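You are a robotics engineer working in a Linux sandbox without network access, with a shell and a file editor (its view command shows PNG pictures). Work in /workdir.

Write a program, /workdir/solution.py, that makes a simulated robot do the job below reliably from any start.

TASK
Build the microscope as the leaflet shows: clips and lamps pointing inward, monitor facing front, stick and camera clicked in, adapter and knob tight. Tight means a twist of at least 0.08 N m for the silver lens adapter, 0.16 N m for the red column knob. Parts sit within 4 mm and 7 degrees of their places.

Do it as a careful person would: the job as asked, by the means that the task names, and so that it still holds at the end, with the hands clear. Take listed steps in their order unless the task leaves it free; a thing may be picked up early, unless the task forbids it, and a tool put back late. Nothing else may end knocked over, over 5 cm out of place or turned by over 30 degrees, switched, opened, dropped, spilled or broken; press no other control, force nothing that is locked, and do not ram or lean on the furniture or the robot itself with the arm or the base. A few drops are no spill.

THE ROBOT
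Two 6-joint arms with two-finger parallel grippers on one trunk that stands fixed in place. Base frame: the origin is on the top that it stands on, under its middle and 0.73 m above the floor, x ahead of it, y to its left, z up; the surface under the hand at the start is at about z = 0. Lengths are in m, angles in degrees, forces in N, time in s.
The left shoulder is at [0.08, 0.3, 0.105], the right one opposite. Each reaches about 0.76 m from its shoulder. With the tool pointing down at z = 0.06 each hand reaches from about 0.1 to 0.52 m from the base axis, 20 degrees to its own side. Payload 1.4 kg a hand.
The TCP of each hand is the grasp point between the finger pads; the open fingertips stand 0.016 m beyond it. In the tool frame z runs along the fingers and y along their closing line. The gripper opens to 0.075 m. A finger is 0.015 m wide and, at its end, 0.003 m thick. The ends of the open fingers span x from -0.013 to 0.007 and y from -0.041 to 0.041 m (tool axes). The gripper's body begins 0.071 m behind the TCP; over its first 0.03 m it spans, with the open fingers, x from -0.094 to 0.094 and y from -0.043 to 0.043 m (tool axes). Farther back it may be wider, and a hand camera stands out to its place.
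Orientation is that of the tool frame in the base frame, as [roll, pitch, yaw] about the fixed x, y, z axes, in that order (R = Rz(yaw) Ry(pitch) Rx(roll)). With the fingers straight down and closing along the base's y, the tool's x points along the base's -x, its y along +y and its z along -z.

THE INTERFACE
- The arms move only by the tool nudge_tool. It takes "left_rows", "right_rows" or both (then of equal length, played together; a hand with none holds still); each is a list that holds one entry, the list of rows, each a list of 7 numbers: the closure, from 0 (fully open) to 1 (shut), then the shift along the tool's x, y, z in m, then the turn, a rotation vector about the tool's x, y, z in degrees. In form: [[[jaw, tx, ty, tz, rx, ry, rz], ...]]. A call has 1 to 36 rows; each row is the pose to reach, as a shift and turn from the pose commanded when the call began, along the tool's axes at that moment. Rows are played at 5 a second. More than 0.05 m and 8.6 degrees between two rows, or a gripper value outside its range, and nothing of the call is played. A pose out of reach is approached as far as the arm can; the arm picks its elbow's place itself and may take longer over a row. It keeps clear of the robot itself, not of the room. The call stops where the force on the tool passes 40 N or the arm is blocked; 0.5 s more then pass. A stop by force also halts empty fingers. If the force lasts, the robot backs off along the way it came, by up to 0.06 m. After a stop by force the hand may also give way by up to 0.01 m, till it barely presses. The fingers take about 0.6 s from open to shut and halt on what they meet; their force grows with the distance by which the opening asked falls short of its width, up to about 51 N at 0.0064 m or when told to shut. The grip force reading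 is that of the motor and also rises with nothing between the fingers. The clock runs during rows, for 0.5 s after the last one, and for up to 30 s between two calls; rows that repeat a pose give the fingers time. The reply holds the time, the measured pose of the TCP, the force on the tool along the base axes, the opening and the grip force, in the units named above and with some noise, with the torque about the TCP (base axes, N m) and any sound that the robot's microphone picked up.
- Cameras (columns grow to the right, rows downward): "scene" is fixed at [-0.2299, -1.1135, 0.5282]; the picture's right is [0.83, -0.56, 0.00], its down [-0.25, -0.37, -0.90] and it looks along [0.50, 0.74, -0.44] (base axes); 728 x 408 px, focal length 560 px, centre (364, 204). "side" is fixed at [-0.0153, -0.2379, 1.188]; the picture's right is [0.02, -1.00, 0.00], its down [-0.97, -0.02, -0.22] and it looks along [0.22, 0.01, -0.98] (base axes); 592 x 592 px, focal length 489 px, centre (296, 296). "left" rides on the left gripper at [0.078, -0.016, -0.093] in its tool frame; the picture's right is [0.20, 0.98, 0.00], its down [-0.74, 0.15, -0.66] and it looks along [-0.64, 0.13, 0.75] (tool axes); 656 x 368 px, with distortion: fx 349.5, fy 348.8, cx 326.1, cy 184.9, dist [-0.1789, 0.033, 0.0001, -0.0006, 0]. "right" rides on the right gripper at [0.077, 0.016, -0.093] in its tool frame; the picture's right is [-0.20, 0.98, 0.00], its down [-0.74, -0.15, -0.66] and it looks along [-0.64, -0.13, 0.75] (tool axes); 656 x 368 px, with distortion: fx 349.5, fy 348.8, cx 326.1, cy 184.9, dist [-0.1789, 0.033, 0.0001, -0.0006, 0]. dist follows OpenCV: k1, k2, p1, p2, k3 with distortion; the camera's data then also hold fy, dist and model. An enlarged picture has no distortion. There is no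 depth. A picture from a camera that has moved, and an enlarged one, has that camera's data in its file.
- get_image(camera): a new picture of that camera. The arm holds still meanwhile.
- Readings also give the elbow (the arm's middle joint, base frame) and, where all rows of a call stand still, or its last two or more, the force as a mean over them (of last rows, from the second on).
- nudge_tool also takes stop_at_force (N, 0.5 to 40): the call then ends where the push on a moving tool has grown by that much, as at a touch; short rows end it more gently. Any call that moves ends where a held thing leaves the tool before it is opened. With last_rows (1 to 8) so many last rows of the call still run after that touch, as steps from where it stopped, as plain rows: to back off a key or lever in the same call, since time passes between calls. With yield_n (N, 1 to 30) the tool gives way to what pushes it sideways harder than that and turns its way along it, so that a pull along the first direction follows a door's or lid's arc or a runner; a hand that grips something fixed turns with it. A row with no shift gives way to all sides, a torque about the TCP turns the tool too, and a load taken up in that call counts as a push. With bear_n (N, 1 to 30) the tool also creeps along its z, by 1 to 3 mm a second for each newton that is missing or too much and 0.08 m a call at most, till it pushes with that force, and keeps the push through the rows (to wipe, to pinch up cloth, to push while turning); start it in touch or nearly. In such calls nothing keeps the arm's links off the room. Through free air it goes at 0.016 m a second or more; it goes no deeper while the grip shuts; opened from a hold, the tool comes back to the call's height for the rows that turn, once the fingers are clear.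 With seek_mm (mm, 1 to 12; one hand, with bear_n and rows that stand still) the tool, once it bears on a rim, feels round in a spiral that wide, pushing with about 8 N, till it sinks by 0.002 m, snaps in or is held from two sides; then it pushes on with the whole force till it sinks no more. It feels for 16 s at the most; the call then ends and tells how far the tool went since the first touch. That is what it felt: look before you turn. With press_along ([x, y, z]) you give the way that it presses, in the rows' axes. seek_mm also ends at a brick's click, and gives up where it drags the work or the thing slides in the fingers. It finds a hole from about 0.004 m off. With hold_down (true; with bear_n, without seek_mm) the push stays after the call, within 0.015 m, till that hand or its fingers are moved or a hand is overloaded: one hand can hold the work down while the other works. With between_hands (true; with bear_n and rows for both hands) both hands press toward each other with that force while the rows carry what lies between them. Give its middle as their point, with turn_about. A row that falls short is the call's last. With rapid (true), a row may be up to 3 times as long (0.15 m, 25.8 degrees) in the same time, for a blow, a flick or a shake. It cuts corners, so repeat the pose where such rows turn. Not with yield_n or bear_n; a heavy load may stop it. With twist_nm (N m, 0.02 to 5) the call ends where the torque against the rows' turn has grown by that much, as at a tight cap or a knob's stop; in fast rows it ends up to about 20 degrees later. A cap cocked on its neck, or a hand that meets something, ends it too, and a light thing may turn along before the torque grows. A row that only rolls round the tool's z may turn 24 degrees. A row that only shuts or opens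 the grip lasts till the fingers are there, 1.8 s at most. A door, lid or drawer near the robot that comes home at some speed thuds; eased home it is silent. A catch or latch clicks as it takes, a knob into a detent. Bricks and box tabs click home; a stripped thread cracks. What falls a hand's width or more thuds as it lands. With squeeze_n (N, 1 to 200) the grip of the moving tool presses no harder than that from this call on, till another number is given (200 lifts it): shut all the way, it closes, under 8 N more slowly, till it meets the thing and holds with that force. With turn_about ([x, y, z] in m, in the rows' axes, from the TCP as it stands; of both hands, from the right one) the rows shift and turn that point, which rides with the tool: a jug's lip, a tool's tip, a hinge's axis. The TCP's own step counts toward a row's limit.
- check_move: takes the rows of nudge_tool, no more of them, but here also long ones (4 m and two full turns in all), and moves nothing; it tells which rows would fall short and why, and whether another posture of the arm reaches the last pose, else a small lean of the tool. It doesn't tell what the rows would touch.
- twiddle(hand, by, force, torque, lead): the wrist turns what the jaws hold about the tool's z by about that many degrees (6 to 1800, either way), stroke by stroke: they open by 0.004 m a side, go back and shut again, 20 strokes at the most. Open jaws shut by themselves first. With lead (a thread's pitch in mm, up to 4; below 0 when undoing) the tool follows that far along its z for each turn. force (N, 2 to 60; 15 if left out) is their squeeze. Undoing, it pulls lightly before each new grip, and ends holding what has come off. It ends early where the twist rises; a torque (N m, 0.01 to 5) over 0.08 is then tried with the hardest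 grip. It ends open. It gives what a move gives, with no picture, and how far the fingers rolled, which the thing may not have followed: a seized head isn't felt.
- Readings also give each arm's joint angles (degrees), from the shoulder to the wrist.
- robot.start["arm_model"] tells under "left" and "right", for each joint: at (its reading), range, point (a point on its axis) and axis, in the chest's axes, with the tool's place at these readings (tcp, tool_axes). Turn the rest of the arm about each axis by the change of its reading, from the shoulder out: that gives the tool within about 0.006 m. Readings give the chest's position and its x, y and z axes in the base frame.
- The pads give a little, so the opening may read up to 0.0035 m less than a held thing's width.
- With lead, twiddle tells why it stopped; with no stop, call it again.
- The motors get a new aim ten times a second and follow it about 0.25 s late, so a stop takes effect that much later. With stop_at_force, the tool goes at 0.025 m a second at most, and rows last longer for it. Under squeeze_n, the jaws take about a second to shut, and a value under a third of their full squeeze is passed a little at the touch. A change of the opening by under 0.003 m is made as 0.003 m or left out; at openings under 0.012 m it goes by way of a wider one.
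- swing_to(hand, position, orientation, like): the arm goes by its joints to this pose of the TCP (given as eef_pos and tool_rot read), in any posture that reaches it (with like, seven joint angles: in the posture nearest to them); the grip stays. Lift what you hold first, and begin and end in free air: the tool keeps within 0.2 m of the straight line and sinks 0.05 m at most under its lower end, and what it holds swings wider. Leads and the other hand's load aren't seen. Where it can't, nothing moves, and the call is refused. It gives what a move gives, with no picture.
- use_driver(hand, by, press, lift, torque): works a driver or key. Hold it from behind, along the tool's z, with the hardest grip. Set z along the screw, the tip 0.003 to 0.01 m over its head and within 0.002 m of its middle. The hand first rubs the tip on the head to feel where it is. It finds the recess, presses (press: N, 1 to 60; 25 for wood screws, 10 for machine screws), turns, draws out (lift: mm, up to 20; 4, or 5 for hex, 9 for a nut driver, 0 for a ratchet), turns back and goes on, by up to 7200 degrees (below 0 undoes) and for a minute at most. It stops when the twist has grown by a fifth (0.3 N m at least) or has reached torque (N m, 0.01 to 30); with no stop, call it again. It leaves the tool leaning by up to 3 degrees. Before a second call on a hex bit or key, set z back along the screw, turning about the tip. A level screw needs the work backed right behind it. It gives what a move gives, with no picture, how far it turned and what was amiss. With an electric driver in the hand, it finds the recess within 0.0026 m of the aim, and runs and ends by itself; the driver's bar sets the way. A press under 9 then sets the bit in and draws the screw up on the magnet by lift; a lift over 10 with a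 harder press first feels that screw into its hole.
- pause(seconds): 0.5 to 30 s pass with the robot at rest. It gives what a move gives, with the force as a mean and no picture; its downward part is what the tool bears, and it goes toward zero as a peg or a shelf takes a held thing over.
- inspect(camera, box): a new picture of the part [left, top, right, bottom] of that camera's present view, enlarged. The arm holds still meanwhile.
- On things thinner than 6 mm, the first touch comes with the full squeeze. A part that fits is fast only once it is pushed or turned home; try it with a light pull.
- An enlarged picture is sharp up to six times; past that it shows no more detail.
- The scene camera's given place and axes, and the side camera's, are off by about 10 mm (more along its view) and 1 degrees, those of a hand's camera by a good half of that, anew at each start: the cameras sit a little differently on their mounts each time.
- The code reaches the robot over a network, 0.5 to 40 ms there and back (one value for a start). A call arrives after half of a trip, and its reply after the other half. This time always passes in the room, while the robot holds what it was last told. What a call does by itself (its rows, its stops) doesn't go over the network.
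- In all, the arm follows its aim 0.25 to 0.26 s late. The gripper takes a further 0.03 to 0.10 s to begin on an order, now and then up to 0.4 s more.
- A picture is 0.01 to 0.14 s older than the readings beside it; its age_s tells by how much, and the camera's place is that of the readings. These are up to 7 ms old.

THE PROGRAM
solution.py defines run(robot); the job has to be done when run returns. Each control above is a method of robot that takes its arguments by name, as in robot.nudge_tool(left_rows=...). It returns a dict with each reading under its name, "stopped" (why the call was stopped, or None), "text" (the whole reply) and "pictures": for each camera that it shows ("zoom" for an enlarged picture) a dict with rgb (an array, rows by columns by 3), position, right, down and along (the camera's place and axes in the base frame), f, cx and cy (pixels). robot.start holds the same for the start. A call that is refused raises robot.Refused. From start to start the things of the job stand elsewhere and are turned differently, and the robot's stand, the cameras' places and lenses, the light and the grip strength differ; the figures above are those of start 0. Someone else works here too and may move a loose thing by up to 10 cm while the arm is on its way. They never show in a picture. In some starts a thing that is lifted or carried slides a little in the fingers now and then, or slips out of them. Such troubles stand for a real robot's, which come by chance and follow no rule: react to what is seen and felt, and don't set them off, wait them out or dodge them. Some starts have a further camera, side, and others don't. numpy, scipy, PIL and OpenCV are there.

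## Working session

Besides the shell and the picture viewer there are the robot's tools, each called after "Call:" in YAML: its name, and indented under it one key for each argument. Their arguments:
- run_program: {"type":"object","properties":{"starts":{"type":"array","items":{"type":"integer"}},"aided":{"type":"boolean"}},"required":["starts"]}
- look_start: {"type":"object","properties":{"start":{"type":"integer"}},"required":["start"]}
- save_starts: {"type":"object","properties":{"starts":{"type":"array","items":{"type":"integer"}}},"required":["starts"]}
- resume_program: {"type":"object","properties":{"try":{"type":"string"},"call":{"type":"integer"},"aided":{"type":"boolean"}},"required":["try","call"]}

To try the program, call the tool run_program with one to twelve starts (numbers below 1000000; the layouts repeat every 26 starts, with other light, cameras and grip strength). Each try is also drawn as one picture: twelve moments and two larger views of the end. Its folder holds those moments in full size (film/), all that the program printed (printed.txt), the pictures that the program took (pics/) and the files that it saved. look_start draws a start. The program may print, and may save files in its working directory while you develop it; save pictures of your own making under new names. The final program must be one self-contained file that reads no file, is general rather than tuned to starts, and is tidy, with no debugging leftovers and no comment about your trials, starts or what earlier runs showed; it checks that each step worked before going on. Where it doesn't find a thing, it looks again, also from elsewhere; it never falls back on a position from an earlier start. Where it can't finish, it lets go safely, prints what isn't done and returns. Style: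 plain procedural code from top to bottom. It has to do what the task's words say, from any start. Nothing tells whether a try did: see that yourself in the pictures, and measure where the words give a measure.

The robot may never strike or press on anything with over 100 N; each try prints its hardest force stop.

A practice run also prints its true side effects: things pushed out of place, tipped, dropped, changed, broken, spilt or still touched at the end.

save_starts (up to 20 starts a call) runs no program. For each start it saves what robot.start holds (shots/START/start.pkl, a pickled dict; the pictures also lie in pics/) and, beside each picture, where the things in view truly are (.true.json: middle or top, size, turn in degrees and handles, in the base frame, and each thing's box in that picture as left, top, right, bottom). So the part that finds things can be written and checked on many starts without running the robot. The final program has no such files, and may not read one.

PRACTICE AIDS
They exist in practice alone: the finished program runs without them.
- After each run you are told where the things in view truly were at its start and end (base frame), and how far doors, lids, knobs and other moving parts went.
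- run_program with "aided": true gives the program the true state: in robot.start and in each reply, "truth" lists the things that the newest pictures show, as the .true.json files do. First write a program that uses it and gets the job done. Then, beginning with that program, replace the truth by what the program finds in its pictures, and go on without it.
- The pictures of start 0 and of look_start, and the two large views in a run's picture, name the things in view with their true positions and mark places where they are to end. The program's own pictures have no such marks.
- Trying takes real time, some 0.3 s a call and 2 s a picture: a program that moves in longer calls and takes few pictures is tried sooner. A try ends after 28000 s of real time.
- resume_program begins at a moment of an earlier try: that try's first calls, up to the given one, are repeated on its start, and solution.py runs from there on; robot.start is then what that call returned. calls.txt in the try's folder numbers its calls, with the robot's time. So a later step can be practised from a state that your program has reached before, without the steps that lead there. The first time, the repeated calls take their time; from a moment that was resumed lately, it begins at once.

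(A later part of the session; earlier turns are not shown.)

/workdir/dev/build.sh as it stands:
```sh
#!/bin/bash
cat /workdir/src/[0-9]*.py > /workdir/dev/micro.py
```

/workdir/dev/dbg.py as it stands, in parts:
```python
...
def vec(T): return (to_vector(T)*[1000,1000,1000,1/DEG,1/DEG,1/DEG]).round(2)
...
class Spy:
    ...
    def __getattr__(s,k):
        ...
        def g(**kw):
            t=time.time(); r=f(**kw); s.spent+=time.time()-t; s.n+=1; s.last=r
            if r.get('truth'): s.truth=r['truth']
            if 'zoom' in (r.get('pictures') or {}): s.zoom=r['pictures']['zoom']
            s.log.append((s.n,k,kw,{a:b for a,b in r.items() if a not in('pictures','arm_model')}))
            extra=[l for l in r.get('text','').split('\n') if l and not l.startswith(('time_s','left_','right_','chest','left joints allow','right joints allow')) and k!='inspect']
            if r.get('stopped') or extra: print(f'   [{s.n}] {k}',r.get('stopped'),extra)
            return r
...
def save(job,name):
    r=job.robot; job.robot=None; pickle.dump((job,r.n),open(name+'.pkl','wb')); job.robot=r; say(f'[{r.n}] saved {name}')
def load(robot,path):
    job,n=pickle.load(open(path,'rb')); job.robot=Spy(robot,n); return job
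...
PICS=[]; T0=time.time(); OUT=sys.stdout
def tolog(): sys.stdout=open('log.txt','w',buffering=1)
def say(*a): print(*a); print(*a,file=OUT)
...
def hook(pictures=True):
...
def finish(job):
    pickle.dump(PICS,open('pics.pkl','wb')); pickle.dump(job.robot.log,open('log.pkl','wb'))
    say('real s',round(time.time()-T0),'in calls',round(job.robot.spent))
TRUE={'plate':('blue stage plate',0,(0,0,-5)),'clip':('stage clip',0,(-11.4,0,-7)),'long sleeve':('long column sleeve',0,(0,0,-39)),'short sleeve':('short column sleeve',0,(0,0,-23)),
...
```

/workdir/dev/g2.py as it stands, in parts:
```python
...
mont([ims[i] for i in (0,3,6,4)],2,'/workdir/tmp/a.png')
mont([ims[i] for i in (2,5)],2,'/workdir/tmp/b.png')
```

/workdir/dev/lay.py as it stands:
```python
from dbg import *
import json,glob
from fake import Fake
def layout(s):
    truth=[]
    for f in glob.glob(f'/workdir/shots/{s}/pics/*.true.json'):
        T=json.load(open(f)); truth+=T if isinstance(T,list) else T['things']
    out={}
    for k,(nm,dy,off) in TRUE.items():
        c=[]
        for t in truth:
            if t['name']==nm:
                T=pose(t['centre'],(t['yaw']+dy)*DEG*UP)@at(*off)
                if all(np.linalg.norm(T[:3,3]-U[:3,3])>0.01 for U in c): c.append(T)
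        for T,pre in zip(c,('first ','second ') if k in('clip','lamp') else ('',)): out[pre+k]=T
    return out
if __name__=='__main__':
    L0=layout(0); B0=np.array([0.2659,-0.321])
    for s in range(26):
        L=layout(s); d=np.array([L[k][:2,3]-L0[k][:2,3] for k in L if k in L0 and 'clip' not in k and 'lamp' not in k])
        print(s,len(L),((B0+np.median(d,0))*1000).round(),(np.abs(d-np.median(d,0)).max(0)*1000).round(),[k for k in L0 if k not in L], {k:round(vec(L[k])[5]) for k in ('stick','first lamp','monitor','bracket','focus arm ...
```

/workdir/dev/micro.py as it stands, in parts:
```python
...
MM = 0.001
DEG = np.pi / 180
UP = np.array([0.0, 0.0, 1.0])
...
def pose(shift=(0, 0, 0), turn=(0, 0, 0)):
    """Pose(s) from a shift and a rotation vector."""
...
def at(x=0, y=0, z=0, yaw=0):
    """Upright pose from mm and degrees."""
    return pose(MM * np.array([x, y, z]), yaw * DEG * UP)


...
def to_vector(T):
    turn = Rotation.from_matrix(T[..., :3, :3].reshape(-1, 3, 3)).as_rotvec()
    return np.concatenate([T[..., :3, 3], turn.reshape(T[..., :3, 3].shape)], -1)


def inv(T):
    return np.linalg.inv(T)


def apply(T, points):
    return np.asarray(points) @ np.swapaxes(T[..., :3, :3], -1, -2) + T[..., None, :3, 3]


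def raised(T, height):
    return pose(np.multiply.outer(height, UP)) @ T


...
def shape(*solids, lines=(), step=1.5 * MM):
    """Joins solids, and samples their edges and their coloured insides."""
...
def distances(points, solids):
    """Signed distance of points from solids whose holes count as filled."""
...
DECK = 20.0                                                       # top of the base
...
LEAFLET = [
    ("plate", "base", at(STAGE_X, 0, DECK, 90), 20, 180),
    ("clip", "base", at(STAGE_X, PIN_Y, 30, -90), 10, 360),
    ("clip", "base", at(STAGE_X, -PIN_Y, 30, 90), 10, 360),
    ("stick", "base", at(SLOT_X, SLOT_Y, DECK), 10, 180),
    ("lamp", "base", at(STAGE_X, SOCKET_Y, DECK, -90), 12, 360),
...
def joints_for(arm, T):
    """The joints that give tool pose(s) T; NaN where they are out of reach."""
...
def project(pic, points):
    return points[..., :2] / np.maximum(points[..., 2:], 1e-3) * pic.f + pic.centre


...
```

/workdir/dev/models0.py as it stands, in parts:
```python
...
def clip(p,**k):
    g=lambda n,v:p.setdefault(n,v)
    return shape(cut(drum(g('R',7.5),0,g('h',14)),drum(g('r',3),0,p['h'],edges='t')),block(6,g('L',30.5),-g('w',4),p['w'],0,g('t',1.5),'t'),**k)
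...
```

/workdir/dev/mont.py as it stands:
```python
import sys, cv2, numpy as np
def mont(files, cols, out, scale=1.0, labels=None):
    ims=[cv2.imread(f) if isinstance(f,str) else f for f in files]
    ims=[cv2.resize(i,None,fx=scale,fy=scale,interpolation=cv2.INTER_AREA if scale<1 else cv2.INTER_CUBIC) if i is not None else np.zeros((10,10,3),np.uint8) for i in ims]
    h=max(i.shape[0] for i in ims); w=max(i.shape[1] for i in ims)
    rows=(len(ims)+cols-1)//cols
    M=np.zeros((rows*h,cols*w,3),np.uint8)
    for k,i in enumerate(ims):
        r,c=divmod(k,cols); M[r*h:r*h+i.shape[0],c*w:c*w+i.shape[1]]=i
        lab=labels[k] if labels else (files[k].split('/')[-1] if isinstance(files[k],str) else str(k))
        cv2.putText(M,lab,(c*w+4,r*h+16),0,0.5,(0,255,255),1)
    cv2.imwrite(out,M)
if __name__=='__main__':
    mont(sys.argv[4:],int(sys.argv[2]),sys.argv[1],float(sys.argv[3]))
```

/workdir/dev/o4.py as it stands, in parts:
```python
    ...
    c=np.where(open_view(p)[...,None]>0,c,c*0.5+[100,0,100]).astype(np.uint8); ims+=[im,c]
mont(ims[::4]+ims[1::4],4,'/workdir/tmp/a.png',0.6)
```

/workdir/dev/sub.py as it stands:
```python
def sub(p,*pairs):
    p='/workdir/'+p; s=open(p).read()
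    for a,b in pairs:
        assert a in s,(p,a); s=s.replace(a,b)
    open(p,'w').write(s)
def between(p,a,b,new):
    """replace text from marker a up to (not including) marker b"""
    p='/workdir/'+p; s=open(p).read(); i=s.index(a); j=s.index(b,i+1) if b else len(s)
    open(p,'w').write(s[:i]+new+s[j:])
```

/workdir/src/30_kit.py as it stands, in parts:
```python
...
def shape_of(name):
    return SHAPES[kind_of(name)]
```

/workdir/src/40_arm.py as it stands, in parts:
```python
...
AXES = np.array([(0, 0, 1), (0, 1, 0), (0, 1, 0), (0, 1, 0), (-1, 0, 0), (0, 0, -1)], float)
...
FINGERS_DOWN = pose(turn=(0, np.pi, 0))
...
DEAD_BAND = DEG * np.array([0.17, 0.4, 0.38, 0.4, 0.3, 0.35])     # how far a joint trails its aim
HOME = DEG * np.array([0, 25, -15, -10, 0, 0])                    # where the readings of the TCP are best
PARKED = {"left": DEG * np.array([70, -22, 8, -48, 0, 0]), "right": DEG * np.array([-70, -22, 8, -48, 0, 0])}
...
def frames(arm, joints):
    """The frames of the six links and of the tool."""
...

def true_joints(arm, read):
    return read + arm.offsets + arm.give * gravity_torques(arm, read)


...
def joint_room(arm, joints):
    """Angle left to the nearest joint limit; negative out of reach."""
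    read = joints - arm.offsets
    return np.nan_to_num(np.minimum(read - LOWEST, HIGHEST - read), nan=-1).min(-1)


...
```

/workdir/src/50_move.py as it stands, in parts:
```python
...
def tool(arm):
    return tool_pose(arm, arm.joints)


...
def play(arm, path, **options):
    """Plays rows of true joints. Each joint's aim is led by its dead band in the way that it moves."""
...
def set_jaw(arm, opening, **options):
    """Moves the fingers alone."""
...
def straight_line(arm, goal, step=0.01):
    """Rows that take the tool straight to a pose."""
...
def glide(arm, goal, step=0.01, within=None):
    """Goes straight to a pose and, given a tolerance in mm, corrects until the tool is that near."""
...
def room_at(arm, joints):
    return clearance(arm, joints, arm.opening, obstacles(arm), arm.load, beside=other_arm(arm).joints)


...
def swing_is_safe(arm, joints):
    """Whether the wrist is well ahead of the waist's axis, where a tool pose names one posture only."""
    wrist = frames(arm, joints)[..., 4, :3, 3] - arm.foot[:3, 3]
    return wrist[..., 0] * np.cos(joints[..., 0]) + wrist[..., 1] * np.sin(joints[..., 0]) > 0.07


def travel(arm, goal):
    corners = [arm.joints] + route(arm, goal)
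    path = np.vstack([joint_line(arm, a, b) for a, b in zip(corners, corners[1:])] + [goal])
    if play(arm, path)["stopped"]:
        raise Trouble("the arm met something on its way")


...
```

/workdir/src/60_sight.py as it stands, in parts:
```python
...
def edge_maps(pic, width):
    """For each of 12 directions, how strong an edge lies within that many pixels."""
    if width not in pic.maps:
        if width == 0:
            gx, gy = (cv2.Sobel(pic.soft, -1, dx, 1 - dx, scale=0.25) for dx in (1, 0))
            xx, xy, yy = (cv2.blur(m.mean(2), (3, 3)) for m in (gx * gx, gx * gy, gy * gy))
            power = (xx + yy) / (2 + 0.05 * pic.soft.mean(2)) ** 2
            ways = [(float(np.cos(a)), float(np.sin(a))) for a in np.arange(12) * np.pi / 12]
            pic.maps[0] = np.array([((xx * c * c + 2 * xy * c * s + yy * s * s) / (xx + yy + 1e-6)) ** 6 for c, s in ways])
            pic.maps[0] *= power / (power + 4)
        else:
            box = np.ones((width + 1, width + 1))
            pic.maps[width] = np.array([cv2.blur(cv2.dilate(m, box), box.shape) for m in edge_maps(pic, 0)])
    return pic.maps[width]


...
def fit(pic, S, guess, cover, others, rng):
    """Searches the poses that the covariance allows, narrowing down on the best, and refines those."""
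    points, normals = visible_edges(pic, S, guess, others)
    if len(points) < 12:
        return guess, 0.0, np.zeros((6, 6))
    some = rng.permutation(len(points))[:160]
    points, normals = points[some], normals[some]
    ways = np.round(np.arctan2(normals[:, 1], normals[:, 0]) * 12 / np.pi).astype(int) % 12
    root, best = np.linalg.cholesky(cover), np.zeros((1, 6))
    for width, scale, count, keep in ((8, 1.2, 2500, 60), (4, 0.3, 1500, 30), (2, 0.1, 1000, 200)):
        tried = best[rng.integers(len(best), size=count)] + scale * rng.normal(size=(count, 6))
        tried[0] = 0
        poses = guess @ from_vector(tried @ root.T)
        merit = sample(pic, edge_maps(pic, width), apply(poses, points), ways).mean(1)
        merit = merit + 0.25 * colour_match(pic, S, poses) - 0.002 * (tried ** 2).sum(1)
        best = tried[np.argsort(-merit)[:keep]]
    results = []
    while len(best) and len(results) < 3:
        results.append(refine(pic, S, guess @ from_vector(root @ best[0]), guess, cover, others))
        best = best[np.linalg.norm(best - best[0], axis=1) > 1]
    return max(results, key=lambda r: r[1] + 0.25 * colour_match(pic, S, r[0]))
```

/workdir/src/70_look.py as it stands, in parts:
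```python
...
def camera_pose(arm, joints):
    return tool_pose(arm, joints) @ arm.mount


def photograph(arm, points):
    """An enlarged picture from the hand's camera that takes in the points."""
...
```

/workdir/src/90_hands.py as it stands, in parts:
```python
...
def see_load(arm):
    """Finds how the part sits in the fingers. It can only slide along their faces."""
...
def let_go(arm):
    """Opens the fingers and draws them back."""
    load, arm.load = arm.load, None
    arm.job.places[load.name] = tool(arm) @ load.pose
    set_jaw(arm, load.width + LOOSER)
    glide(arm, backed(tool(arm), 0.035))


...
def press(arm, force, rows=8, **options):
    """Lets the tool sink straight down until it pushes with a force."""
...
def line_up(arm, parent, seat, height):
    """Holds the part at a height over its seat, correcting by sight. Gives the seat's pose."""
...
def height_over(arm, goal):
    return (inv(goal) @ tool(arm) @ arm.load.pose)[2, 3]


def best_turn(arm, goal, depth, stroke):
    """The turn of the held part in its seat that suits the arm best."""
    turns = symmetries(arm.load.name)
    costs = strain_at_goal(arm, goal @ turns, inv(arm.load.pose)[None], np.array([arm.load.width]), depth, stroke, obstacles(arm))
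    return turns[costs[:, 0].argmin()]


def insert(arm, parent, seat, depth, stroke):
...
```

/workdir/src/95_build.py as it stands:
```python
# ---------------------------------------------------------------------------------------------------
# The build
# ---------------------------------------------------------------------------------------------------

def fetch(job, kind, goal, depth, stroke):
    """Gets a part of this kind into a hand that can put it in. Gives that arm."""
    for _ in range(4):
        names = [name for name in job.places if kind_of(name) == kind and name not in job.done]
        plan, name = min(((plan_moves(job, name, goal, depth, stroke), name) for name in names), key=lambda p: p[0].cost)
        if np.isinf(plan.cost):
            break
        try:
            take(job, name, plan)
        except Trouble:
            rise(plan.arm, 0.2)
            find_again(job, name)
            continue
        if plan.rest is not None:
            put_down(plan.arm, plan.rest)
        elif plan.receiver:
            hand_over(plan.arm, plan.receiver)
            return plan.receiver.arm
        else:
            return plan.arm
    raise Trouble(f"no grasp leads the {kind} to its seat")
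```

```bash
cd /workdir
python3 - <<'E'
import sys; sys.path.insert(0,'dev')
from sub import *
sub('src/60_sight.py',
("""            pic.maps[0] = np.array([((xx * c * c + 2 * xy * c * s + yy * s * s) / (xx + yy + 1e-6)) ** 6 for c, s in ways])
            pic.maps[0] *= power / (power + 4)
""","""            shares = np.array([(xx * c * c + 2 * xy * c * s + yy * s * s) / (xx + yy + 1e-6) for c, s in ways])
            pic.maps[0] = np.clip(255 * shares ** 6 * power / (power + 4), 0, 255).astype(np.uint8)
"""),
("apply(poses, points), ways).mean(1)","apply(poses, points), ways).mean(1) / 255"),
("how strong an edge lies within that many pixels.","how strong an edge (0 to 255) lies within that many pixels."))
sub('dev/dbg.py',("r=f(**kw); s.spent+=time.time()-t; s.n+=1; s.last=r","r=f(**kw); s.spent+=time.time()-t; s.n+=1; s.last=r if k not in('inspect','get_image','check_move') else s.last"),
("'in calls',round(job.robot.spent))","'in calls',round(job.robot.spent),'cpu',round(time.process_time()),'MB',__import__('resource').getrusage(0).ru_maxrss//1024)"),
("print(f'   [{s.n}] {k}',r.get('stopped'),extra)","print(f'   [{s.n}]',str(r.get('stopped') or '').replace('; the commanded pose is now the measured one',''),*extra)"),
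("""job.robot=r; say(f'[{r.n}] saved {name}')""","""job.robot=r; print(f'[{r.n}] saved {name}')"""))
E
cd dev; sh build.sh
cat > /workdir/solution.py <<'E'
import sys; sys.path.insert(0,'/workdir/dev')
from dbg import *
def run(robot):
    hook(); tolog(); job=load(robot,'/workdir/runs/014_start0/surveyed.pkl')
    try:
        for i in (4,3,0):
            kind,parent,seat,depth,turn=LEAFLET[i]; depth*=MM; print('=====',kind)
            arm=m.fetch(job,kind,job.places[parent]@seat,depth,0); name=arm.load.name
            seat=seat@best_turn(arm,job.places[parent]@seat,depth,0)
            travel(arm,joints_for(arm,raised(job.places[parent]@seat,depth+5*MM)@inv(arm.load.pose)))
            goal=line_up(arm,parent,seat,depth+3*MM); save(job,f'hover{i}')
            rel=lambda: vec(pose(-goal[:3,3])@tool(arm)@arm.load.pose@inv(pose(turn=to_vector(goal)[3:]))).round(1)
            def hover(x,y): glide(arm,raised(tool(arm),depth+3*MM-height_over(arm,goal)),0.005); glide(arm,at(x,y)@raised(goal,depth+2*MM)@inv(arm.load.pose),within=0.5)
            for x,y in ((0,0),(0,0),(0.7,0),(-0.7,0),(0,0.7),(0,-0.7)):
                hover(x,y); a=rel(); play(arm,straight_line(arm,raised(tool(arm),-6*MM),0.001)); say('poke',kind,a[:3],'->',rel(),job.robot.last['right_contact_force'])
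            for x,y in ((1.5,0),(0,2),(-2,-1),(1,-2.5)):
                hover(x,y); a=rel(); t=job.robot.last['time_s']; press(arm,10,seek_mm=4); say('seek',kind,a[:3],'->',rel(),round(job.robot.last['time_s']-t),job.robot.last['right_contact_force'])
                if height_over(arm,goal)<depth-3*MM and (x,y)==(1,-2.5): break
                hover(0,0); see_load(arm)
            else:
                hover(0,0); press(arm,10,seek_mm=4)
            let_go(arm); job.done.append(name); job.places[name]=job.places[parent]@seat
    except Exception: traceback.print_exc(file=OUT)
    finish(job)
E
grep saved /workdir/runs/014_start0/printed.txt | head -3
```

```text
[110] saved surveyed
[126] saved held0
[169] saved done0
```

Call:
resume_program:
  try: "014_start0"
  call: 110
  aided: true

```text
start 0: the program ran to its end; ended at 528 s after 184 calls; force stops 0; side effects: none; picture: runs/015_start0/film.png
truly, at the start (base frame, m): blue stage plate middle [0.241, -0.112, 0.005], turned -90.0 degrees; stage clip middle [0.267, -0.005, 0.007], turned -101.0 degrees; spot lamp middle [0.328, -0.021, 0.051], turned -1.0 degrees; stage clip middle [0.163, -0.121, 0.007], turned -60.0 degrees; spot lamp middle [0.327, -0.081, 0.051], turned -1.0 degrees; long column sleeve middle [0.4, -0.169, 0.039], turned -115.0 degrees; short column sleeve middle [0.404, -0.058, 0.023], turned -120.0 degrees; focus arm middle [0.263, -0.52, 0.014], turned -96.0 degrees; zoom lens middle [0.191, -0.606, 0.046], turned -68.0 degrees; grey monitor bracket middle [0.483, -0.525, 0.011], turned -105.0 degrees; small monitor middle [0.437, -0.751, 0.045], turned -110.0 degrees; red memory stick middle [0.315, -0.139, 0.031], turned -91.0 degrees; silver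 lens adapter middle [0.248, -0.691, 0.012], turned -97.0 degrees; blue camera middle [0.295, -0.603, 0.021], turned -63.0 degrees; red column knob middle [0.381, -0.621, 0.009], turned -113.0 degrees; white dock middle [0.36, 0.295, 0.026], turned -90.0 degrees
truly, at the end (base frame, m): blue stage plate middle [0.241, -0.112, 0.005], turned -90.0 degrees; stage clip middle [0.267, -0.005, 0.007], turned -101.0 degrees; spot lamp middle [0.328, -0.022, 0.051], turned -2.0 degrees; stage clip middle [0.163, -0.121, 0.007], turned -60.0 degrees; spot lamp middle [0.231, -0.278, 0.03], turned -96.0 degrees; long column sleeve middle [0.4, -0.169, 0.039], turned -115.0 degrees; short column sleeve middle [0.404, -0.058, 0.023], turned -120.0 degrees; focus arm middle [0.263, -0.52, 0.014], turned -96.0 degrees; zoom lens middle [0.191, -0.606, 0.046], turned -68.0 degrees; grey monitor bracket middle [0.483, -0.525, 0.011], turned -105.0 degrees; small monitor middle [0.437, -0.751, 0.045], turned -110.0 degrees; red memory stick middle [0.314, -0.14, 0.031], turned -92.0 degrees; silver lens adapter middle [0.248, -0.691, 0.012], turned -97.0 degrees; blue camera middle [0.295, -0.603, 0.021], turned -63.0 degrees; red column knob middle [0.381, -0.621, 0.009], turned -113.0 degrees; wooden lamp holder middle [0.316, -0.082, 0.009], turned -92.0 degrees
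poke lamp [-0.2  0.7 13.3] -> [ 0.   0.   7.1 -0.1 -0.2  0.2] [0.6, -1.3, 1.0]
poke lamp [-0.2  0.2 13.9] -> [ 1.5  0.6 11.9  0.2 -0.3  0.3] [-2.0, 0.3, 5.7]
poke lamp [ 0.5  0.4 13.6] -> [ 2.1  0.2 11.8  0.1 -0.5 -0.1] [0.7, -0.2, 7.6]
poke lamp [-1.4 -0.4 12.4] -> [-0.5 -0.3  5.6 -0.2  0.3  0.2] [0.3, -0.5, 1.5]
poke lamp [-0.1  0.7 14. ] -> [ 1.4  1.1 12.   0.3 -0.5  0. ] [0.7, -0.2, 6.0]
poke lamp [ 0.4 -0.6 13.9] -> [ 3.6 -0.3 12.1  0.1 -0.6 -0.1] [0.8, 0.1, 6.2]
seek lamp [ 1.2 -0.6 13.9] -> [ 5.7  1.3 11.7  0.5 -3.2 -1. ] 18 [-2.3, -3.4, 11.0]
seek lamp [-0.6  1.9 13.6] -> [ 3.2  3.  10.8  1.9 -3.1 -0.6] 18 [-0.8, -1.0, 8.7]
seek lamp [-2.2 -1.  14. ] -> [-0.3 -0.9 -0.8 -0.6 -0.6  0.1] 6 [-1.4, -0.6, 1.4]
seek lamp [ 1.  -2.7 13.7] -> [ 4.3 -1.4 10.3  1.4 -3.8 -0.6] 18 [0.5, -2.2, 11.0]
Traceback (most recent call last):
  File "/workdir/dev/micro.py", line 1389, in fetch
    take(job, name, plan)
    ~~~~^^^^^^^^^^^^^^^^^
  File "/workdir/dev/micro.py", line 1292, in take
    come_in(arm, name, plan.place, plan.grip, plan.width, spread((4, 4, 1.5), (0.5, 0.5, 4)))
    ~~~~~~~^^^^^^^^^^^^^^^^^^^^^^^^^^^^^^^^^^^^^^^^^^^^^^^^^^^^^^^^^^^^^^^^^^^^^^^^^^^^^^^^^^
  File "/workdir/dev/micro.py", line 1255, in come_in
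    raise Trouble(f"the {name} is not where it was")
micro.Trouble: the stick is not where it was

During handling of the above exception, another exception occurred:

Traceback (most recent call last):
  File "solution.py", line 8, in run
    arm=m.fetch(job,kind,job.places[parent]@seat,depth,0); name=arm.load.name
  File "/workdir/dev/micro.py", line 1392, in fetch
    find_again(job, name)
    ~~~~~~~~~~^^^^^^^^^^^
  File "/workdir/dev/micro.py", line 1070, in find_again
    raise Trouble(f"the {name} was not found again")
micro.Trouble: the stick was not found again
real s 410 in calls 285 cpu 6 MB 280
```

```bash
cd /workdir/runs/015_start0; grep -A4 '===== stick' log.txt | cut -c1-200; ls fits | grep -m3 stick; ls ../014_start0/fits | grep 'stick\|lens' | head -20 | xargs; python3 ../../dev/mont.py /workdir/tmp/a.jpg 3 0.6 $(ls fits/*stick* | head -2) ../014_start0/fits/{0235,0241,0245,0246,0453,0455}* ../014_start0/fits/0294*
```

```text
===== stick
   [256] r stick 0.36 d=[ 1.3 -3.2 -0.1  0.   0.  -6. ] err=[ 0.7  0.5 -0.4] tilt=[-0.2 -0.1] yaw=-5.3
   [258] r stick 0.24 d=[-0.8 -1.2 -0.4  0.   0.1 -2.5] err=[ 1.7  1.6 -0.8] tilt=[-0.3 -0.1] yaw=-7.8
   [264] r stick 0.20 d=[-2.2  2.4  0.  -0.  -0.  -1.8] err=[-46.6 125.5 -18. ] tilt=[0. 0.] yaw=-89.7
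   [264] r stick 0.14 d=[ 6.1 -2.8  0.1  0.   0.  -5.9] err=[-45.5 129.  -17.9] tilt=[0. 0.] yaw=78.7
0256_stick.jpg
0258_stick.jpg
0264_stick.jpg
0235_stick.jpg 0237_stick.jpg 0241_stick.jpg 0243_stick.jpg 0245_stick.jpg 0252_stick.jpg 0261_stick.jpg 0269_stick.jpg 0274_stick.jpg 0278_stick.jpg 0453_lens.jpg 0455_lens.jpg 0465_lens.jpg 0467_lens.jpg 0469_lens.jpg
```

View /workdir/tmp/a.jpg

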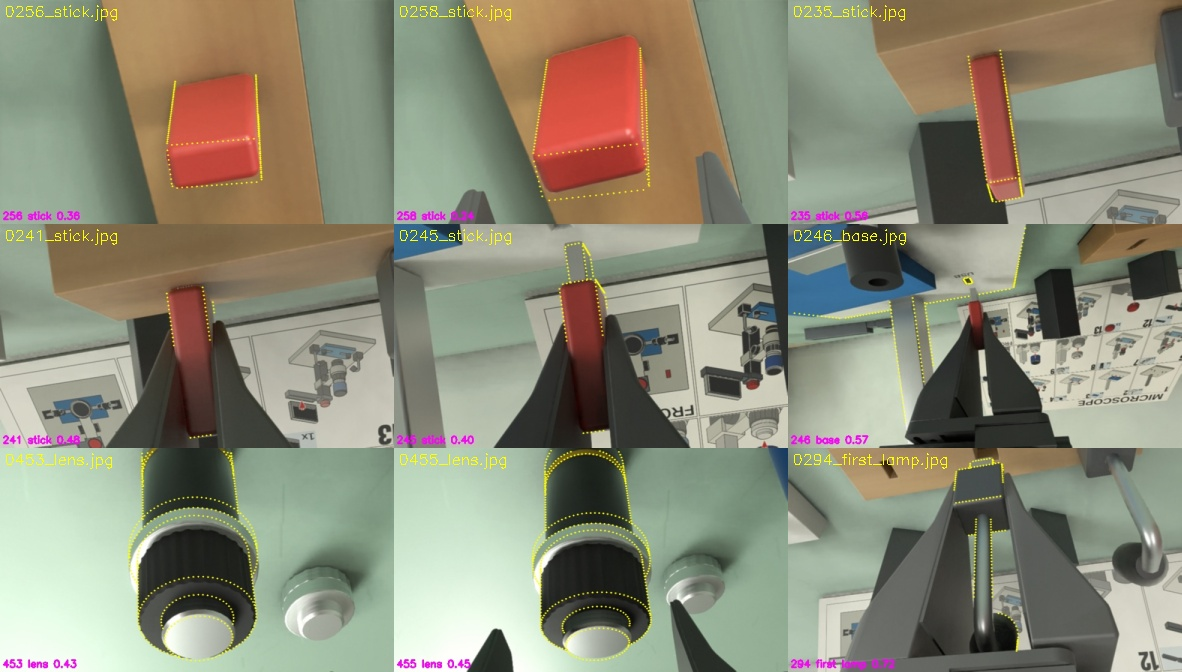

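```bash
cd /workdir; python3 - <<'E'
import sys; sys.path.insert(0,'dev')
from sub import *
sub('src/40_arm.py',("HOME = DEG","STIFFNESS = np.array([80, 80, 80, 10, 10, 10.0])                   # N m per radian\nHOME = DEG"),
("def true_joints(",'''def compliance(arm, point):
    """How far a point on the tool gives way to a force on it."""
    F = frames(arm, arm.joints)[:6]
    J = np.cross(np.einsum("ijk,ik->ij", F[:, :3, :3], AXES), point - F[:, :3, 3])
    return J.T @ (J / STIFFNESS[:, None])


def true_joints('''))
sub('src/90_hands.py',("def best_turn(",'''def sweep(arm, entry, width):
    """Lowers the part lightly on the rim and wipes it across in a zigzag, the way that the arm gives, so it drops in."""
    give = compliance(arm, entry[:3, 3])[:, 2]
    along = give * (1, 1, 0) / np.hypot(*give[:2])
    slide = min(1, np.hypot(*give[:2]) / give[2]) * 2 * MM
    count = np.arange(36)
    ahead = np.interp(count, (2, 32), (-width - slide, width - slide))
    aside = width * np.sin(count * np.pi / 2) * (count > 2) * (count < 34)
    down = np.interp(count, (0, 2, 7, 35), (-2, 0, 3, 4.5)) * MM
    shifts = np.outer(ahead, along) + np.outer(aside, np.cross(UP, along)) - np.outer(down, UP)
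    play(arm, joints_for(arm, pose(shifts) @ entry @ inv(arm.load.pose)))


def best_turn('''))
E
cd dev; sh build.sh
cat >> dbg.py <<'E'
def level_views(job,name,z,count=2,near=0.13,far=0.22,lo=62,hi=88):
    arm=job.arms['right']; target=job.places[name][:3,3]*(1,1,0)+z*MM*UP; set_jaw(arm,75); last=None
    around,slant,roll,distance,up,aside=job.rng.uniform((0,lo*DEG,0,near,8*DEG,-0.3),(2*np.pi,hi*DEG,2*np.pi,far,16*DEG,0.3),(40000,6)).T
    cam=(pose(target,np.outer(around,UP))@pose(turn=np.outer(slant,(0,1,0)))@pose(np.outer(distance,UP),np.outer(roll,UP))@FINGERS_DOWN@pose(turn=np.c_[-up,aside,0*up]))
    q=joints_for(arm,cam@inv(arm.mount)); q=q[joint_room(arm,q)>4*DEG]; q=q[swing_is_safe(arm,q)][:2500]; q=q[room_at(arm,q)>0.012]
    if len(q)==0: return say('no view',name)
    eye=camera_pose(arm,q)[:,:3,3]; way=(eye-target)/np.linalg.norm(eye-target,axis=1)[:,None]; merit=-way[:,2]
    for i in range(len(q)):
        line=np.linspace(eye[i],target,25)
        for o,T in job.places.items():
            if o not in(name,'holder','stand','fixtures','monitor' if name=='stand' else '') and distances(apply(inv(T),line),shape_of(o).solids).min()<0.015: merit[i]-=1
    for k in range(count):
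        b=merit.argmax(); travel(arm,q[b]); pic=m.photograph(arm,apply(job.places[name],1.15*shape_of(name).corners)); PICS[-1].what=name; merit-=np.maximum(0,1-np.linalg.norm(way-way[b],axis=1))
E
cat > /workdir/solution.py <<'E'
import sys; sys.path.insert(0,'/workdir/dev')
from dbg import *
def run(robot):
    hook(); tolog(); job=load(robot,'/workdir/runs/014_start0/surveyed.pkl')
    try:
        for name,z in (('lens',55),('adapter',12),('camera',20),('knob',9),('monitor',35),('stand',10),('focus arm',14),('stick',20),('holder',10),('first lamp',45)):
            try: level_views(job,name,z,3 if name in('stick','monitor') else 2,far=0.3 if name in('monitor','stand','holder') else 0.22)
            except Trouble as e: say(name,e)
        for i in (0,3,4):
            kind,parent,seat,depth,turn=LEAFLET[i]; depth*=MM; print('=====',kind)
            arm=m.fetch(job,kind,job.places[parent]@seat,depth,0); name=arm.load.name
            seat=seat@best_turn(arm,job.places[parent]@seat,depth,0)
            travel(arm,joints_for(arm,raised(job.places[parent]@seat,depth+5*MM)@inv(arm.load.pose)))
            goal=line_up(arm,parent,seat,depth+3*MM); save(job,f'hover{i}')
            rel=lambda: vec(pose(-goal[:3,3])@tool(arm)@arm.load.pose@inv(pose(turn=to_vector(goal)[3:]))).round(1)
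            def hover(x,y): glide(arm,raised(tool(arm),depth+3*MM-height_over(arm,goal)),0.005); glide(arm,at(x,y)@raised(goal,depth+2*MM)@inv(arm.load.pose))
            for x,y in ((0,0),(1,0),(-1,0),(0,1),(0,-1),(0,0),(0,0),(0,0),(0,0)):
                hover(x,y); sweep(arm,at(x,y)@raised(goal,depth),2*MM); say('sweep',kind,x,y,'->',rel()-[0,0,depth/MM,0,0,0],job.robot.last['right_contact_force'])
            for k in range(5):
                if height_over(arm,goal)<depth-1.5*MM: break
                hover(0,0); sweep(arm,raised(goal,depth),2.5*MM)
            play(arm,straight_line(arm,raised(tool(arm),-3*MM-height_over(arm,goal)),0.002)); say('down',rel(),job.robot.last['right_contact_force']); save(job,f'down{i}')
            if kind=='stick':
                for f in (8,14,20): press(arm,f,12); say('press',f,rel(),job.robot.last['right_contact_force'])
            let_go(arm); job.done.append(name); job.places[name]=job.places[parent]@seat
    except Exception: traceback.print_exc(file=OUT)
    finish(job)
E
```

```text
(no output)
```

Call:
resume_program:
  try: "014_start0"
  call: 110
  aided: true

```text
start 0: the program ran to its end; ended at 807 s after 257 calls; force stops 0; side effects: none; picture: runs/016_start0/film.png
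truly, at the start (base frame, m): blue stage plate middle [0.241, -0.112, 0.005], turned -90.0 degrees; stage clip middle [0.267, -0.005, 0.007], turned -101.0 degrees; spot lamp middle [0.328, -0.021, 0.051], turned -1.0 degrees; stage clip middle [0.163, -0.121, 0.007], turned -60.0 degrees; spot lamp middle [0.327, -0.081, 0.051], turned -1.0 degrees; long column sleeve middle [0.4, -0.169, 0.039], turned -115.0 degrees; short column sleeve middle [0.404, -0.058, 0.023], turned -120.0 degrees; focus arm middle [0.263, -0.52, 0.014], turned -96.0 degrees; zoom lens middle [0.191, -0.606, 0.046], turned -68.0 degrees; grey monitor bracket middle [0.483, -0.525, 0.011], turned -105.0 degrees; small monitor middle [0.437, -0.751, 0.045], turned -110.0 degrees; red memory stick middle [0.315, -0.139, 0.031], turned -91.0 degrees; silver lens adapter middle [0.248, -0.691, 0.012], turned -97.0 degrees; blue camera middle [0.295, -0.603, 0.021], turned -63.0 degrees; red column knob middle [0.381, -0.621, 0.009], turned -113.0 degrees; white dock middle [0.36, 0.295, 0.026], turned -90.0 degrees
truly, at the end (base frame, m): blue stage plate middle [0.24, -0.32, 0.025], turned 90.0 degrees; stage clip middle [0.307, 0.068, 0.007], turned -104.0 degrees; spot lamp middle [0.328, -0.022, 0.051], turned -2.0 degrees; stage clip middle [0.163, -0.121, 0.007], turned -60.0 degrees; spot lamp middle [0.24, -0.25, 0.053], turned -90.0 degrees; long column sleeve middle [0.4, -0.169, 0.039], turned -115.0 degrees; short column sleeve middle [0.404, -0.058, 0.023], turned -120.0 degrees; focus arm middle [0.263, -0.52, 0.014], turned -96.0 degrees; zoom lens middle [0.191, -0.606, 0.046], turned -68.0 degrees; grey monitor bracket middle [0.483, -0.525, 0.011], turned -105.0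 degrees; small monitor middle [0.437, -0.751, 0.045], turned -110.0 degrees; red memory stick middle [0.317, -0.258, 0.033], turned -90.0 degrees; silver lens adapter middle [0.248, -0.691, 0.012], turned -97.0 degrees; blue camera middle [0.295, -0.603, 0.021], turned -63.0 degrees; red column knob middle [0.381, -0.621, 0.009], turned -113.0 degrees; microscope base middle [0.265, -0.32, 0.101], turned -90.0 degrees
sweep plate 0 0 -> [ 0.6  0.1 -4.1  0.4 -0.   0. ] [-1.9, 1.1, -1.8]
sweep plate 1 0 -> [ 0.7  0.5 -3.7  0.3  0.1 -0.1] [-1.1, 1.0, -1.1]
sweep plate -1 0 -> [ 0.6  0.6 -3.5  0.3 -0.4 -0.1] [-1.8, 0.4, -1.5]
sweep plate 0 1 -> [ 0.1  0.2 -4.  -0.2 -0.1 -0.1] [-2.8, 1.2, -1.2]
sweep plate 0 -1 -> [ 0.5  0.  -3.8  0.3 -0.1  0.2] [-2.2, 1.2, -1.8]
sweep plate 0 0 -> [-0.2 -0.2 -4.2  0.2 -0.  -0.1] [-2.7, 2.4, -1.8]
sweep plate 0 0 -> [-0.   0.2 -4.5 -0.   0.2 -0.1] [-2.4, 1.4, -1.9]
sweep plate 0 0 -> [-0.3  0.3 -5.6  0.1  0.1 -0. ] [-3.2, 0.5, -1.9]
sweep plate 0 0 -> [-0.5  0.3 -5.4  0.1 -0.  -0.1] [-2.8, 0.6, -1.3]
down [ 0.4  0.1 -0.1 -0.  -0.2  0. ] [-0.7, -0.6, 2.2]
sweep stick 0 0 -> [ 2.3 -0.2 -2.   0.1 -0.3  0. ] [-2.4, 0.0, 2.4]
sweep stick 1 0 -> [ 2.5  0.  -1.9  0.1 -0.5  0.4] [-3.6, -1.4, 1.4]
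sweep stick -1 0 -> [ 2.1 -0.2 -0.9 -0.1 -0.6  0. ] [2.1, 1.1, 1.2]
sweep stick 0 1 -> [ 2.4 -0.3 -1.4 -0.4 -0.4 -0.3] [-1.8, 0.7, 1.9]
sweep stick 0 -1 -> [ 2.5 -0.1 -1.4 -0.  -0.5  0.5] [0.7, 3.1, 1.3]
sweep stick 0 0 -> [ 2.5  0.1 -1.4  0.  -0.6  0.4] [0.0, 0.8, 0.7]
sweep stick 0 0 -> [ 2.5 -0.  -0.8 -0.1 -0.7  0.2] [0.4, 0.4, 1.3]
sweep stick 0 0 -> [ 2.4  0.2 -1.4  0.  -0.4  0.2] [-0.6, -0.2, 1.2]
sweep stick 0 0 -> [ 2.2  0.2 -1.  -0.  -0.5  0.4] [-0.6, 0.9, 2.6]
down [ 2.4  0.4  5.  -0.  -0.6  0.4] [-6.4, 0.0, 10.8]
press 8 [ 2.4  0.4  4.6 -0.  -0.5  0.5] [-6.5, -1.7, 10.1]
press 14 [ 1.7 -0.4  1.1 -0.1 -0.4  0.4] [-9.5, -0.7, 15.6]
press 20 [ 3.2  0.7 -3.3 -0.1 -1.   0.5] [-17.5, -3.9, 24.6]
sweep lamp 0 0 -> [-0.6 -1.8 -6.  -0.6  0.2 -0.2] [0.1, -0.9, -1.0]
sweep lamp 1 0 -> [ 0.1 -1.6 -4.4 -0.4  0.   0. ] [-1.0, -0.4, -0.5]
sweep lamp -1 0 -> [-3.6 -0.  -1.3  0.4  0.4  0.1] [-0.6, -0.2, 5.0]
sweep lamp 0 1 -> [ 1.7  2.1 -1.3  0.2 -0.4  0.2] [-3.5, 0.7, 2.8]
sweep lamp 0 -1 -> [ 0.3 -2.4 -4.1 -0.3  0.   0.2] [0.1, 1.1, 0.4]
sweep lamp 0 0 -> [ 0.6 -1.8 -3.9 -0.5  0.   0.1] [-0.7, -0.5, 1.0]
sweep lamp 0 0 -> [ 0.9  2.3 -1.2  0.3 -0.1  0.2] [-0.8, 0.8, 2.1]
sweep lamp 0 0 -> [ 0.2 -1.4 -4.6 -0.4  0.2 -0.2] [-1.2, -1.2, 0.9]
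sweep lamp 0 0 -> [-0.5 -1.8 -5.9 -0.5  0.3 -0. ] [-1.9, -0.6, -0.2]
down [ 0.  -1.9 -1.  -0.5  0.1  0.1] [0.4, 0.2, 4.2]
real s 620 in calls 605 cpu 16 MB 211
```

```bash
cd /workdir; grep -v 'd=\[\|^sweep' runs/016_start0/log.txt | cut -c1-200 | head -30; cat > dev/r1.py <<'E'
from dbg import *
run=sys.argv[1]; job,n=pickle.load(open('/workdir/runs/014_start0/surveyed.pkl','rb')); P=pickle.load(open(f'/workdir/runs/{run}/pics.pkl','rb'))
L=[p for p in P if hasattr(p,'what')]
ims=[]
for p in L:
    print(p.n,p.what,vec(p.pose)[:3],np.degrees(np.arcsin(p.pose[2,2])).round(),p.f)
    im=p.soft[...,::-1].copy()
    if p.pose[2,1]>0: im=im[::-1,::-1].copy()
    ims.append(im)
mont(ims,5,'/workdir/tmp/a.jpg',0.5,[f'{p.n} {p.what}' for p in L])
E
cd dev; python3 r1.py 016_start0
```

```text
===== plate
[195] saved hover0
down [ 0.4  0.1 -0.1 -0.  -0.2  0. ] [-0.7, -0.6, 2.2]
[223] saved down0
===== stick
[253] saved hover3
down [ 2.4  0.4  5.  -0.  -0.6  0.4] [-6.4, 0.0, 10.8]
[293] saved down3
press 8 [ 2.4  0.4  4.6 -0.  -0.5  0.5] [-6.5, -1.7, 10.1]
press 14 [ 1.7 -0.4  1.1 -0.1 -0.4  0.4] [-9.5, -0.7, 15.6]
   [296]  heard: snap
press 20 [ 3.2  0.7 -3.3 -0.1 -1.   0.5] [-17.5, -3.9, 24.6]
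===== lamp
[337] saved hover4
down [ 0.  -1.9 -1.  -0.5  0.1  0.1] [0.4, 0.2, 4.2]
[365] saved down4
real s 620 in calls 605 cpu 16 MB 211
113 lens [ 100.67 -469.15   63.33] 10.0 540.7
115 lens [ 300.65 -416.18   64.16] 10.0 626.0
117 adapter [  39.18 -734.39   45.3 ] -1.0 1500.2
120 adapter [ 379.72 -595.21   46.55] -1.0 1323.7
122 camera [ 424.87 -487.35   39.23] 6.0 939.1
125 camera [ 130.89 -536.5    55.95] 6.0 781.8
128 knob [ 462.48 -423.6    30.59] 2.0 1606.3
131 knob [ 234.07 -731.52   36.07] 7.0 1547.1
133 monitor [ 144.76 -749.42   46.21] 11.0 863.1
135 monitor [ 400.69 -549.57   48.38] 6.0 484.6
137 monitor [ 587.31 -609.64   75.15] 7.0 589.9
140 stand [ 136.94 -759.9    35.05] 7.0 1200.5
143 stand [ 416.94 -513.94   34.53] 16.0 929.9
145 focus arm [ 164.2  -465.76   30.91] 6.0 485.7
147 focus arm [ 417.99 -410.49   42.8 ] 2.0 754.7
149 stick [128.25 -36.38  36.75] 12.0 1128.2
151 stick [ 147.44 -247.     40.39] 4.0 1079.0
153 stick [ 294.4  -341.38   79.93] 1.0 1184.3
155 holder [ 157.08 -314.08   61.39] 5.0 983.1
158 holder [153.44  42.06  47.07] -2.0 652.1
160 first lamp [145.83 -57.18  48.88] 7.0 538.3
162 first lamp [ 199.13 -239.59   56.74] 6.0 560.8
```

View /workdir/tmp/a.jpg

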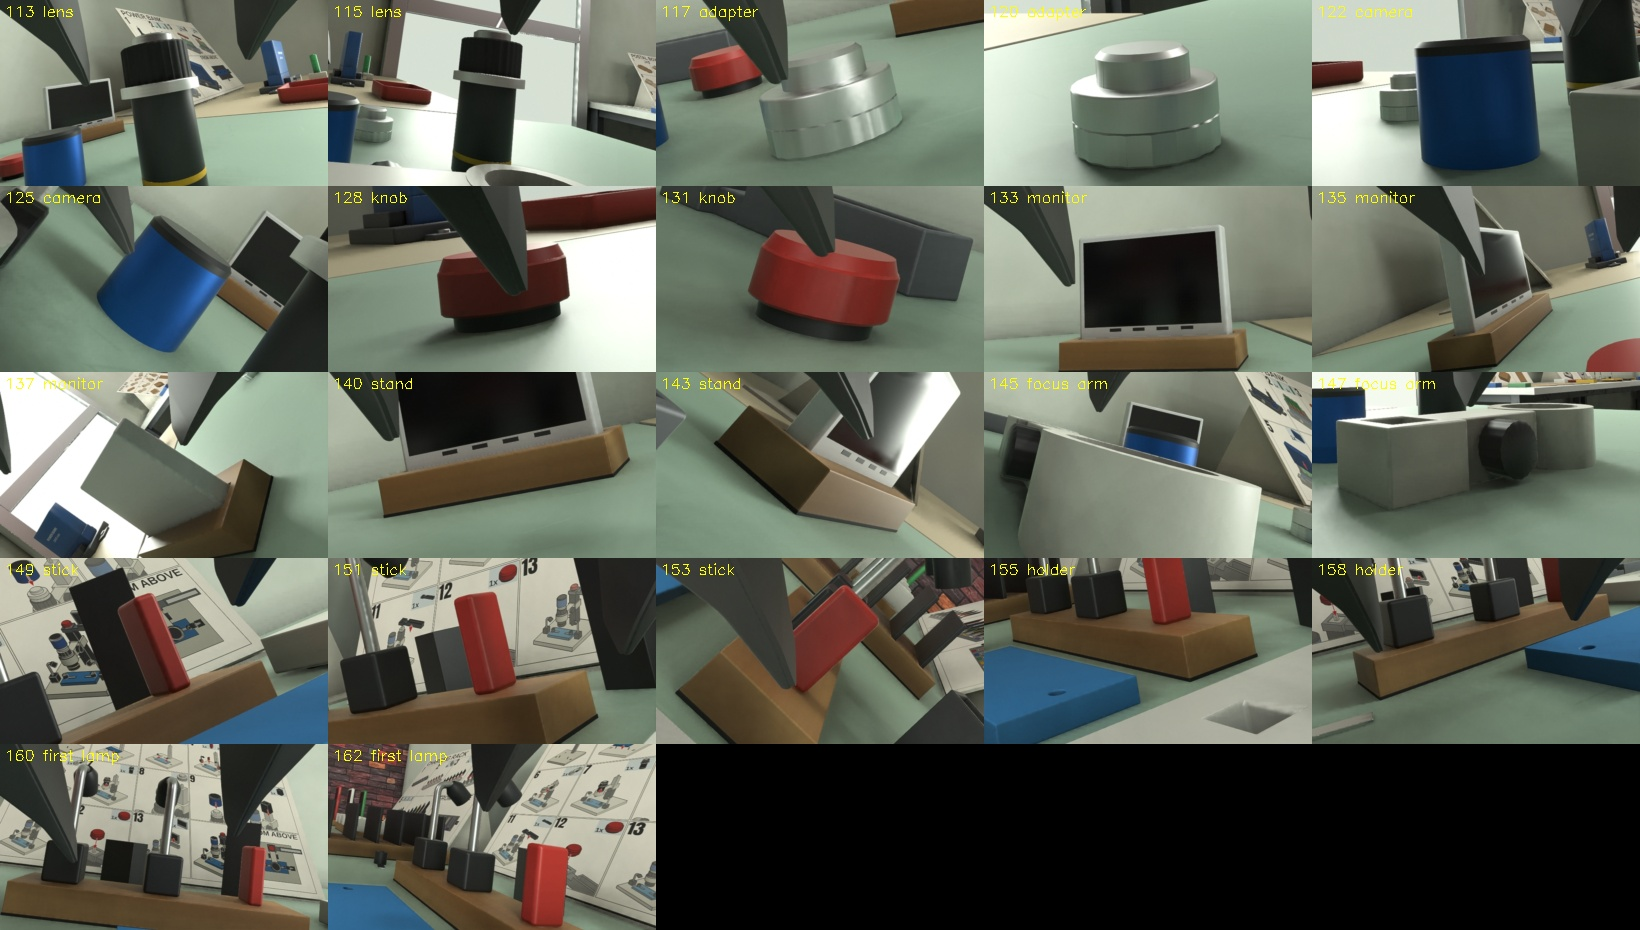

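```bash
cd /workdir; cat > dev/r2.py <<'E'
from dbg import *
from lay import layout
def rect(p,T,u0,u1,v0,v1,s,label='',gam=0.6):
    """plane: x axis of T horizontal, z axis vertical"""
    u,v=np.meshgrid(np.arange(u0,u1,1/s),np.arange(v1,v0,-1/s)); X=apply(inv(p.pose)@T,(MM*np.stack([u,0*u,v],-1)).reshape(-1,3))
    im=cv2.remap(p.soft[...,::-1].copy(),project(p,X).reshape(*u.shape,2).astype(np.float32),None,cv2.INTER_CUBIC); im=(255*(im/255.)**gam).astype(np.uint8)
    for z in range(int(np.ceil(v0/2))*2,int(v1),2):
        y=int(round((v1-z)*s))
        for x in range(int(np.ceil(u0/2))*2,int(u1),2): cv2.circle(im,(int(round((x-u0)*s)),y),1 if (x%10==0 and z%10==0) else 0,(0,255,255) if x%10==0 or z%10==0 else (255,0,255),-1)
        if z%10==0: cv2.putText(im,str(z),(0,y+4),0,0.4,(0,0,255),1)
    for x in range(int(np.ceil(u0/10))*10,int(u1),10): cv2.putText(im,str(x),(int((x-u0)*s)-6,im.shape[0]-3),0,0.4,(0,0,255),1)
    return im
def facing(p,T):
    d=T[:3,3]-p.pose[:3,3]; return pose(T[:3,3],(np.arctan2(d[1],d[0])-np.pi/2)*UP)
L=layout(0)
def pics(run): return {p.n:p for p in pickle.load(open(f'/workdir/runs/{run}/pics.pkl','rb'))}
if __name__=='__main__':
    P=pics('016_start0')
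    a=[rect(P[n],facing(P[n],L['lens']),-30,30,0,100,8) for n in (113,115)]
    b=[rect(P[n],facing(P[n],L[k]),-26,26,-4,h,10) for n,k,h in ((120,'adapter',30),(122,'camera',44),(117,'adapter',30),(131,'knob',24))]
    mont(b,2,'/workdir/tmp/b.png',1,['']*4); mont(a,2,'/workdir/tmp/a.png',1,['']*2)
E
cd dev; python3 r2.py
```

```text
(no output)
```

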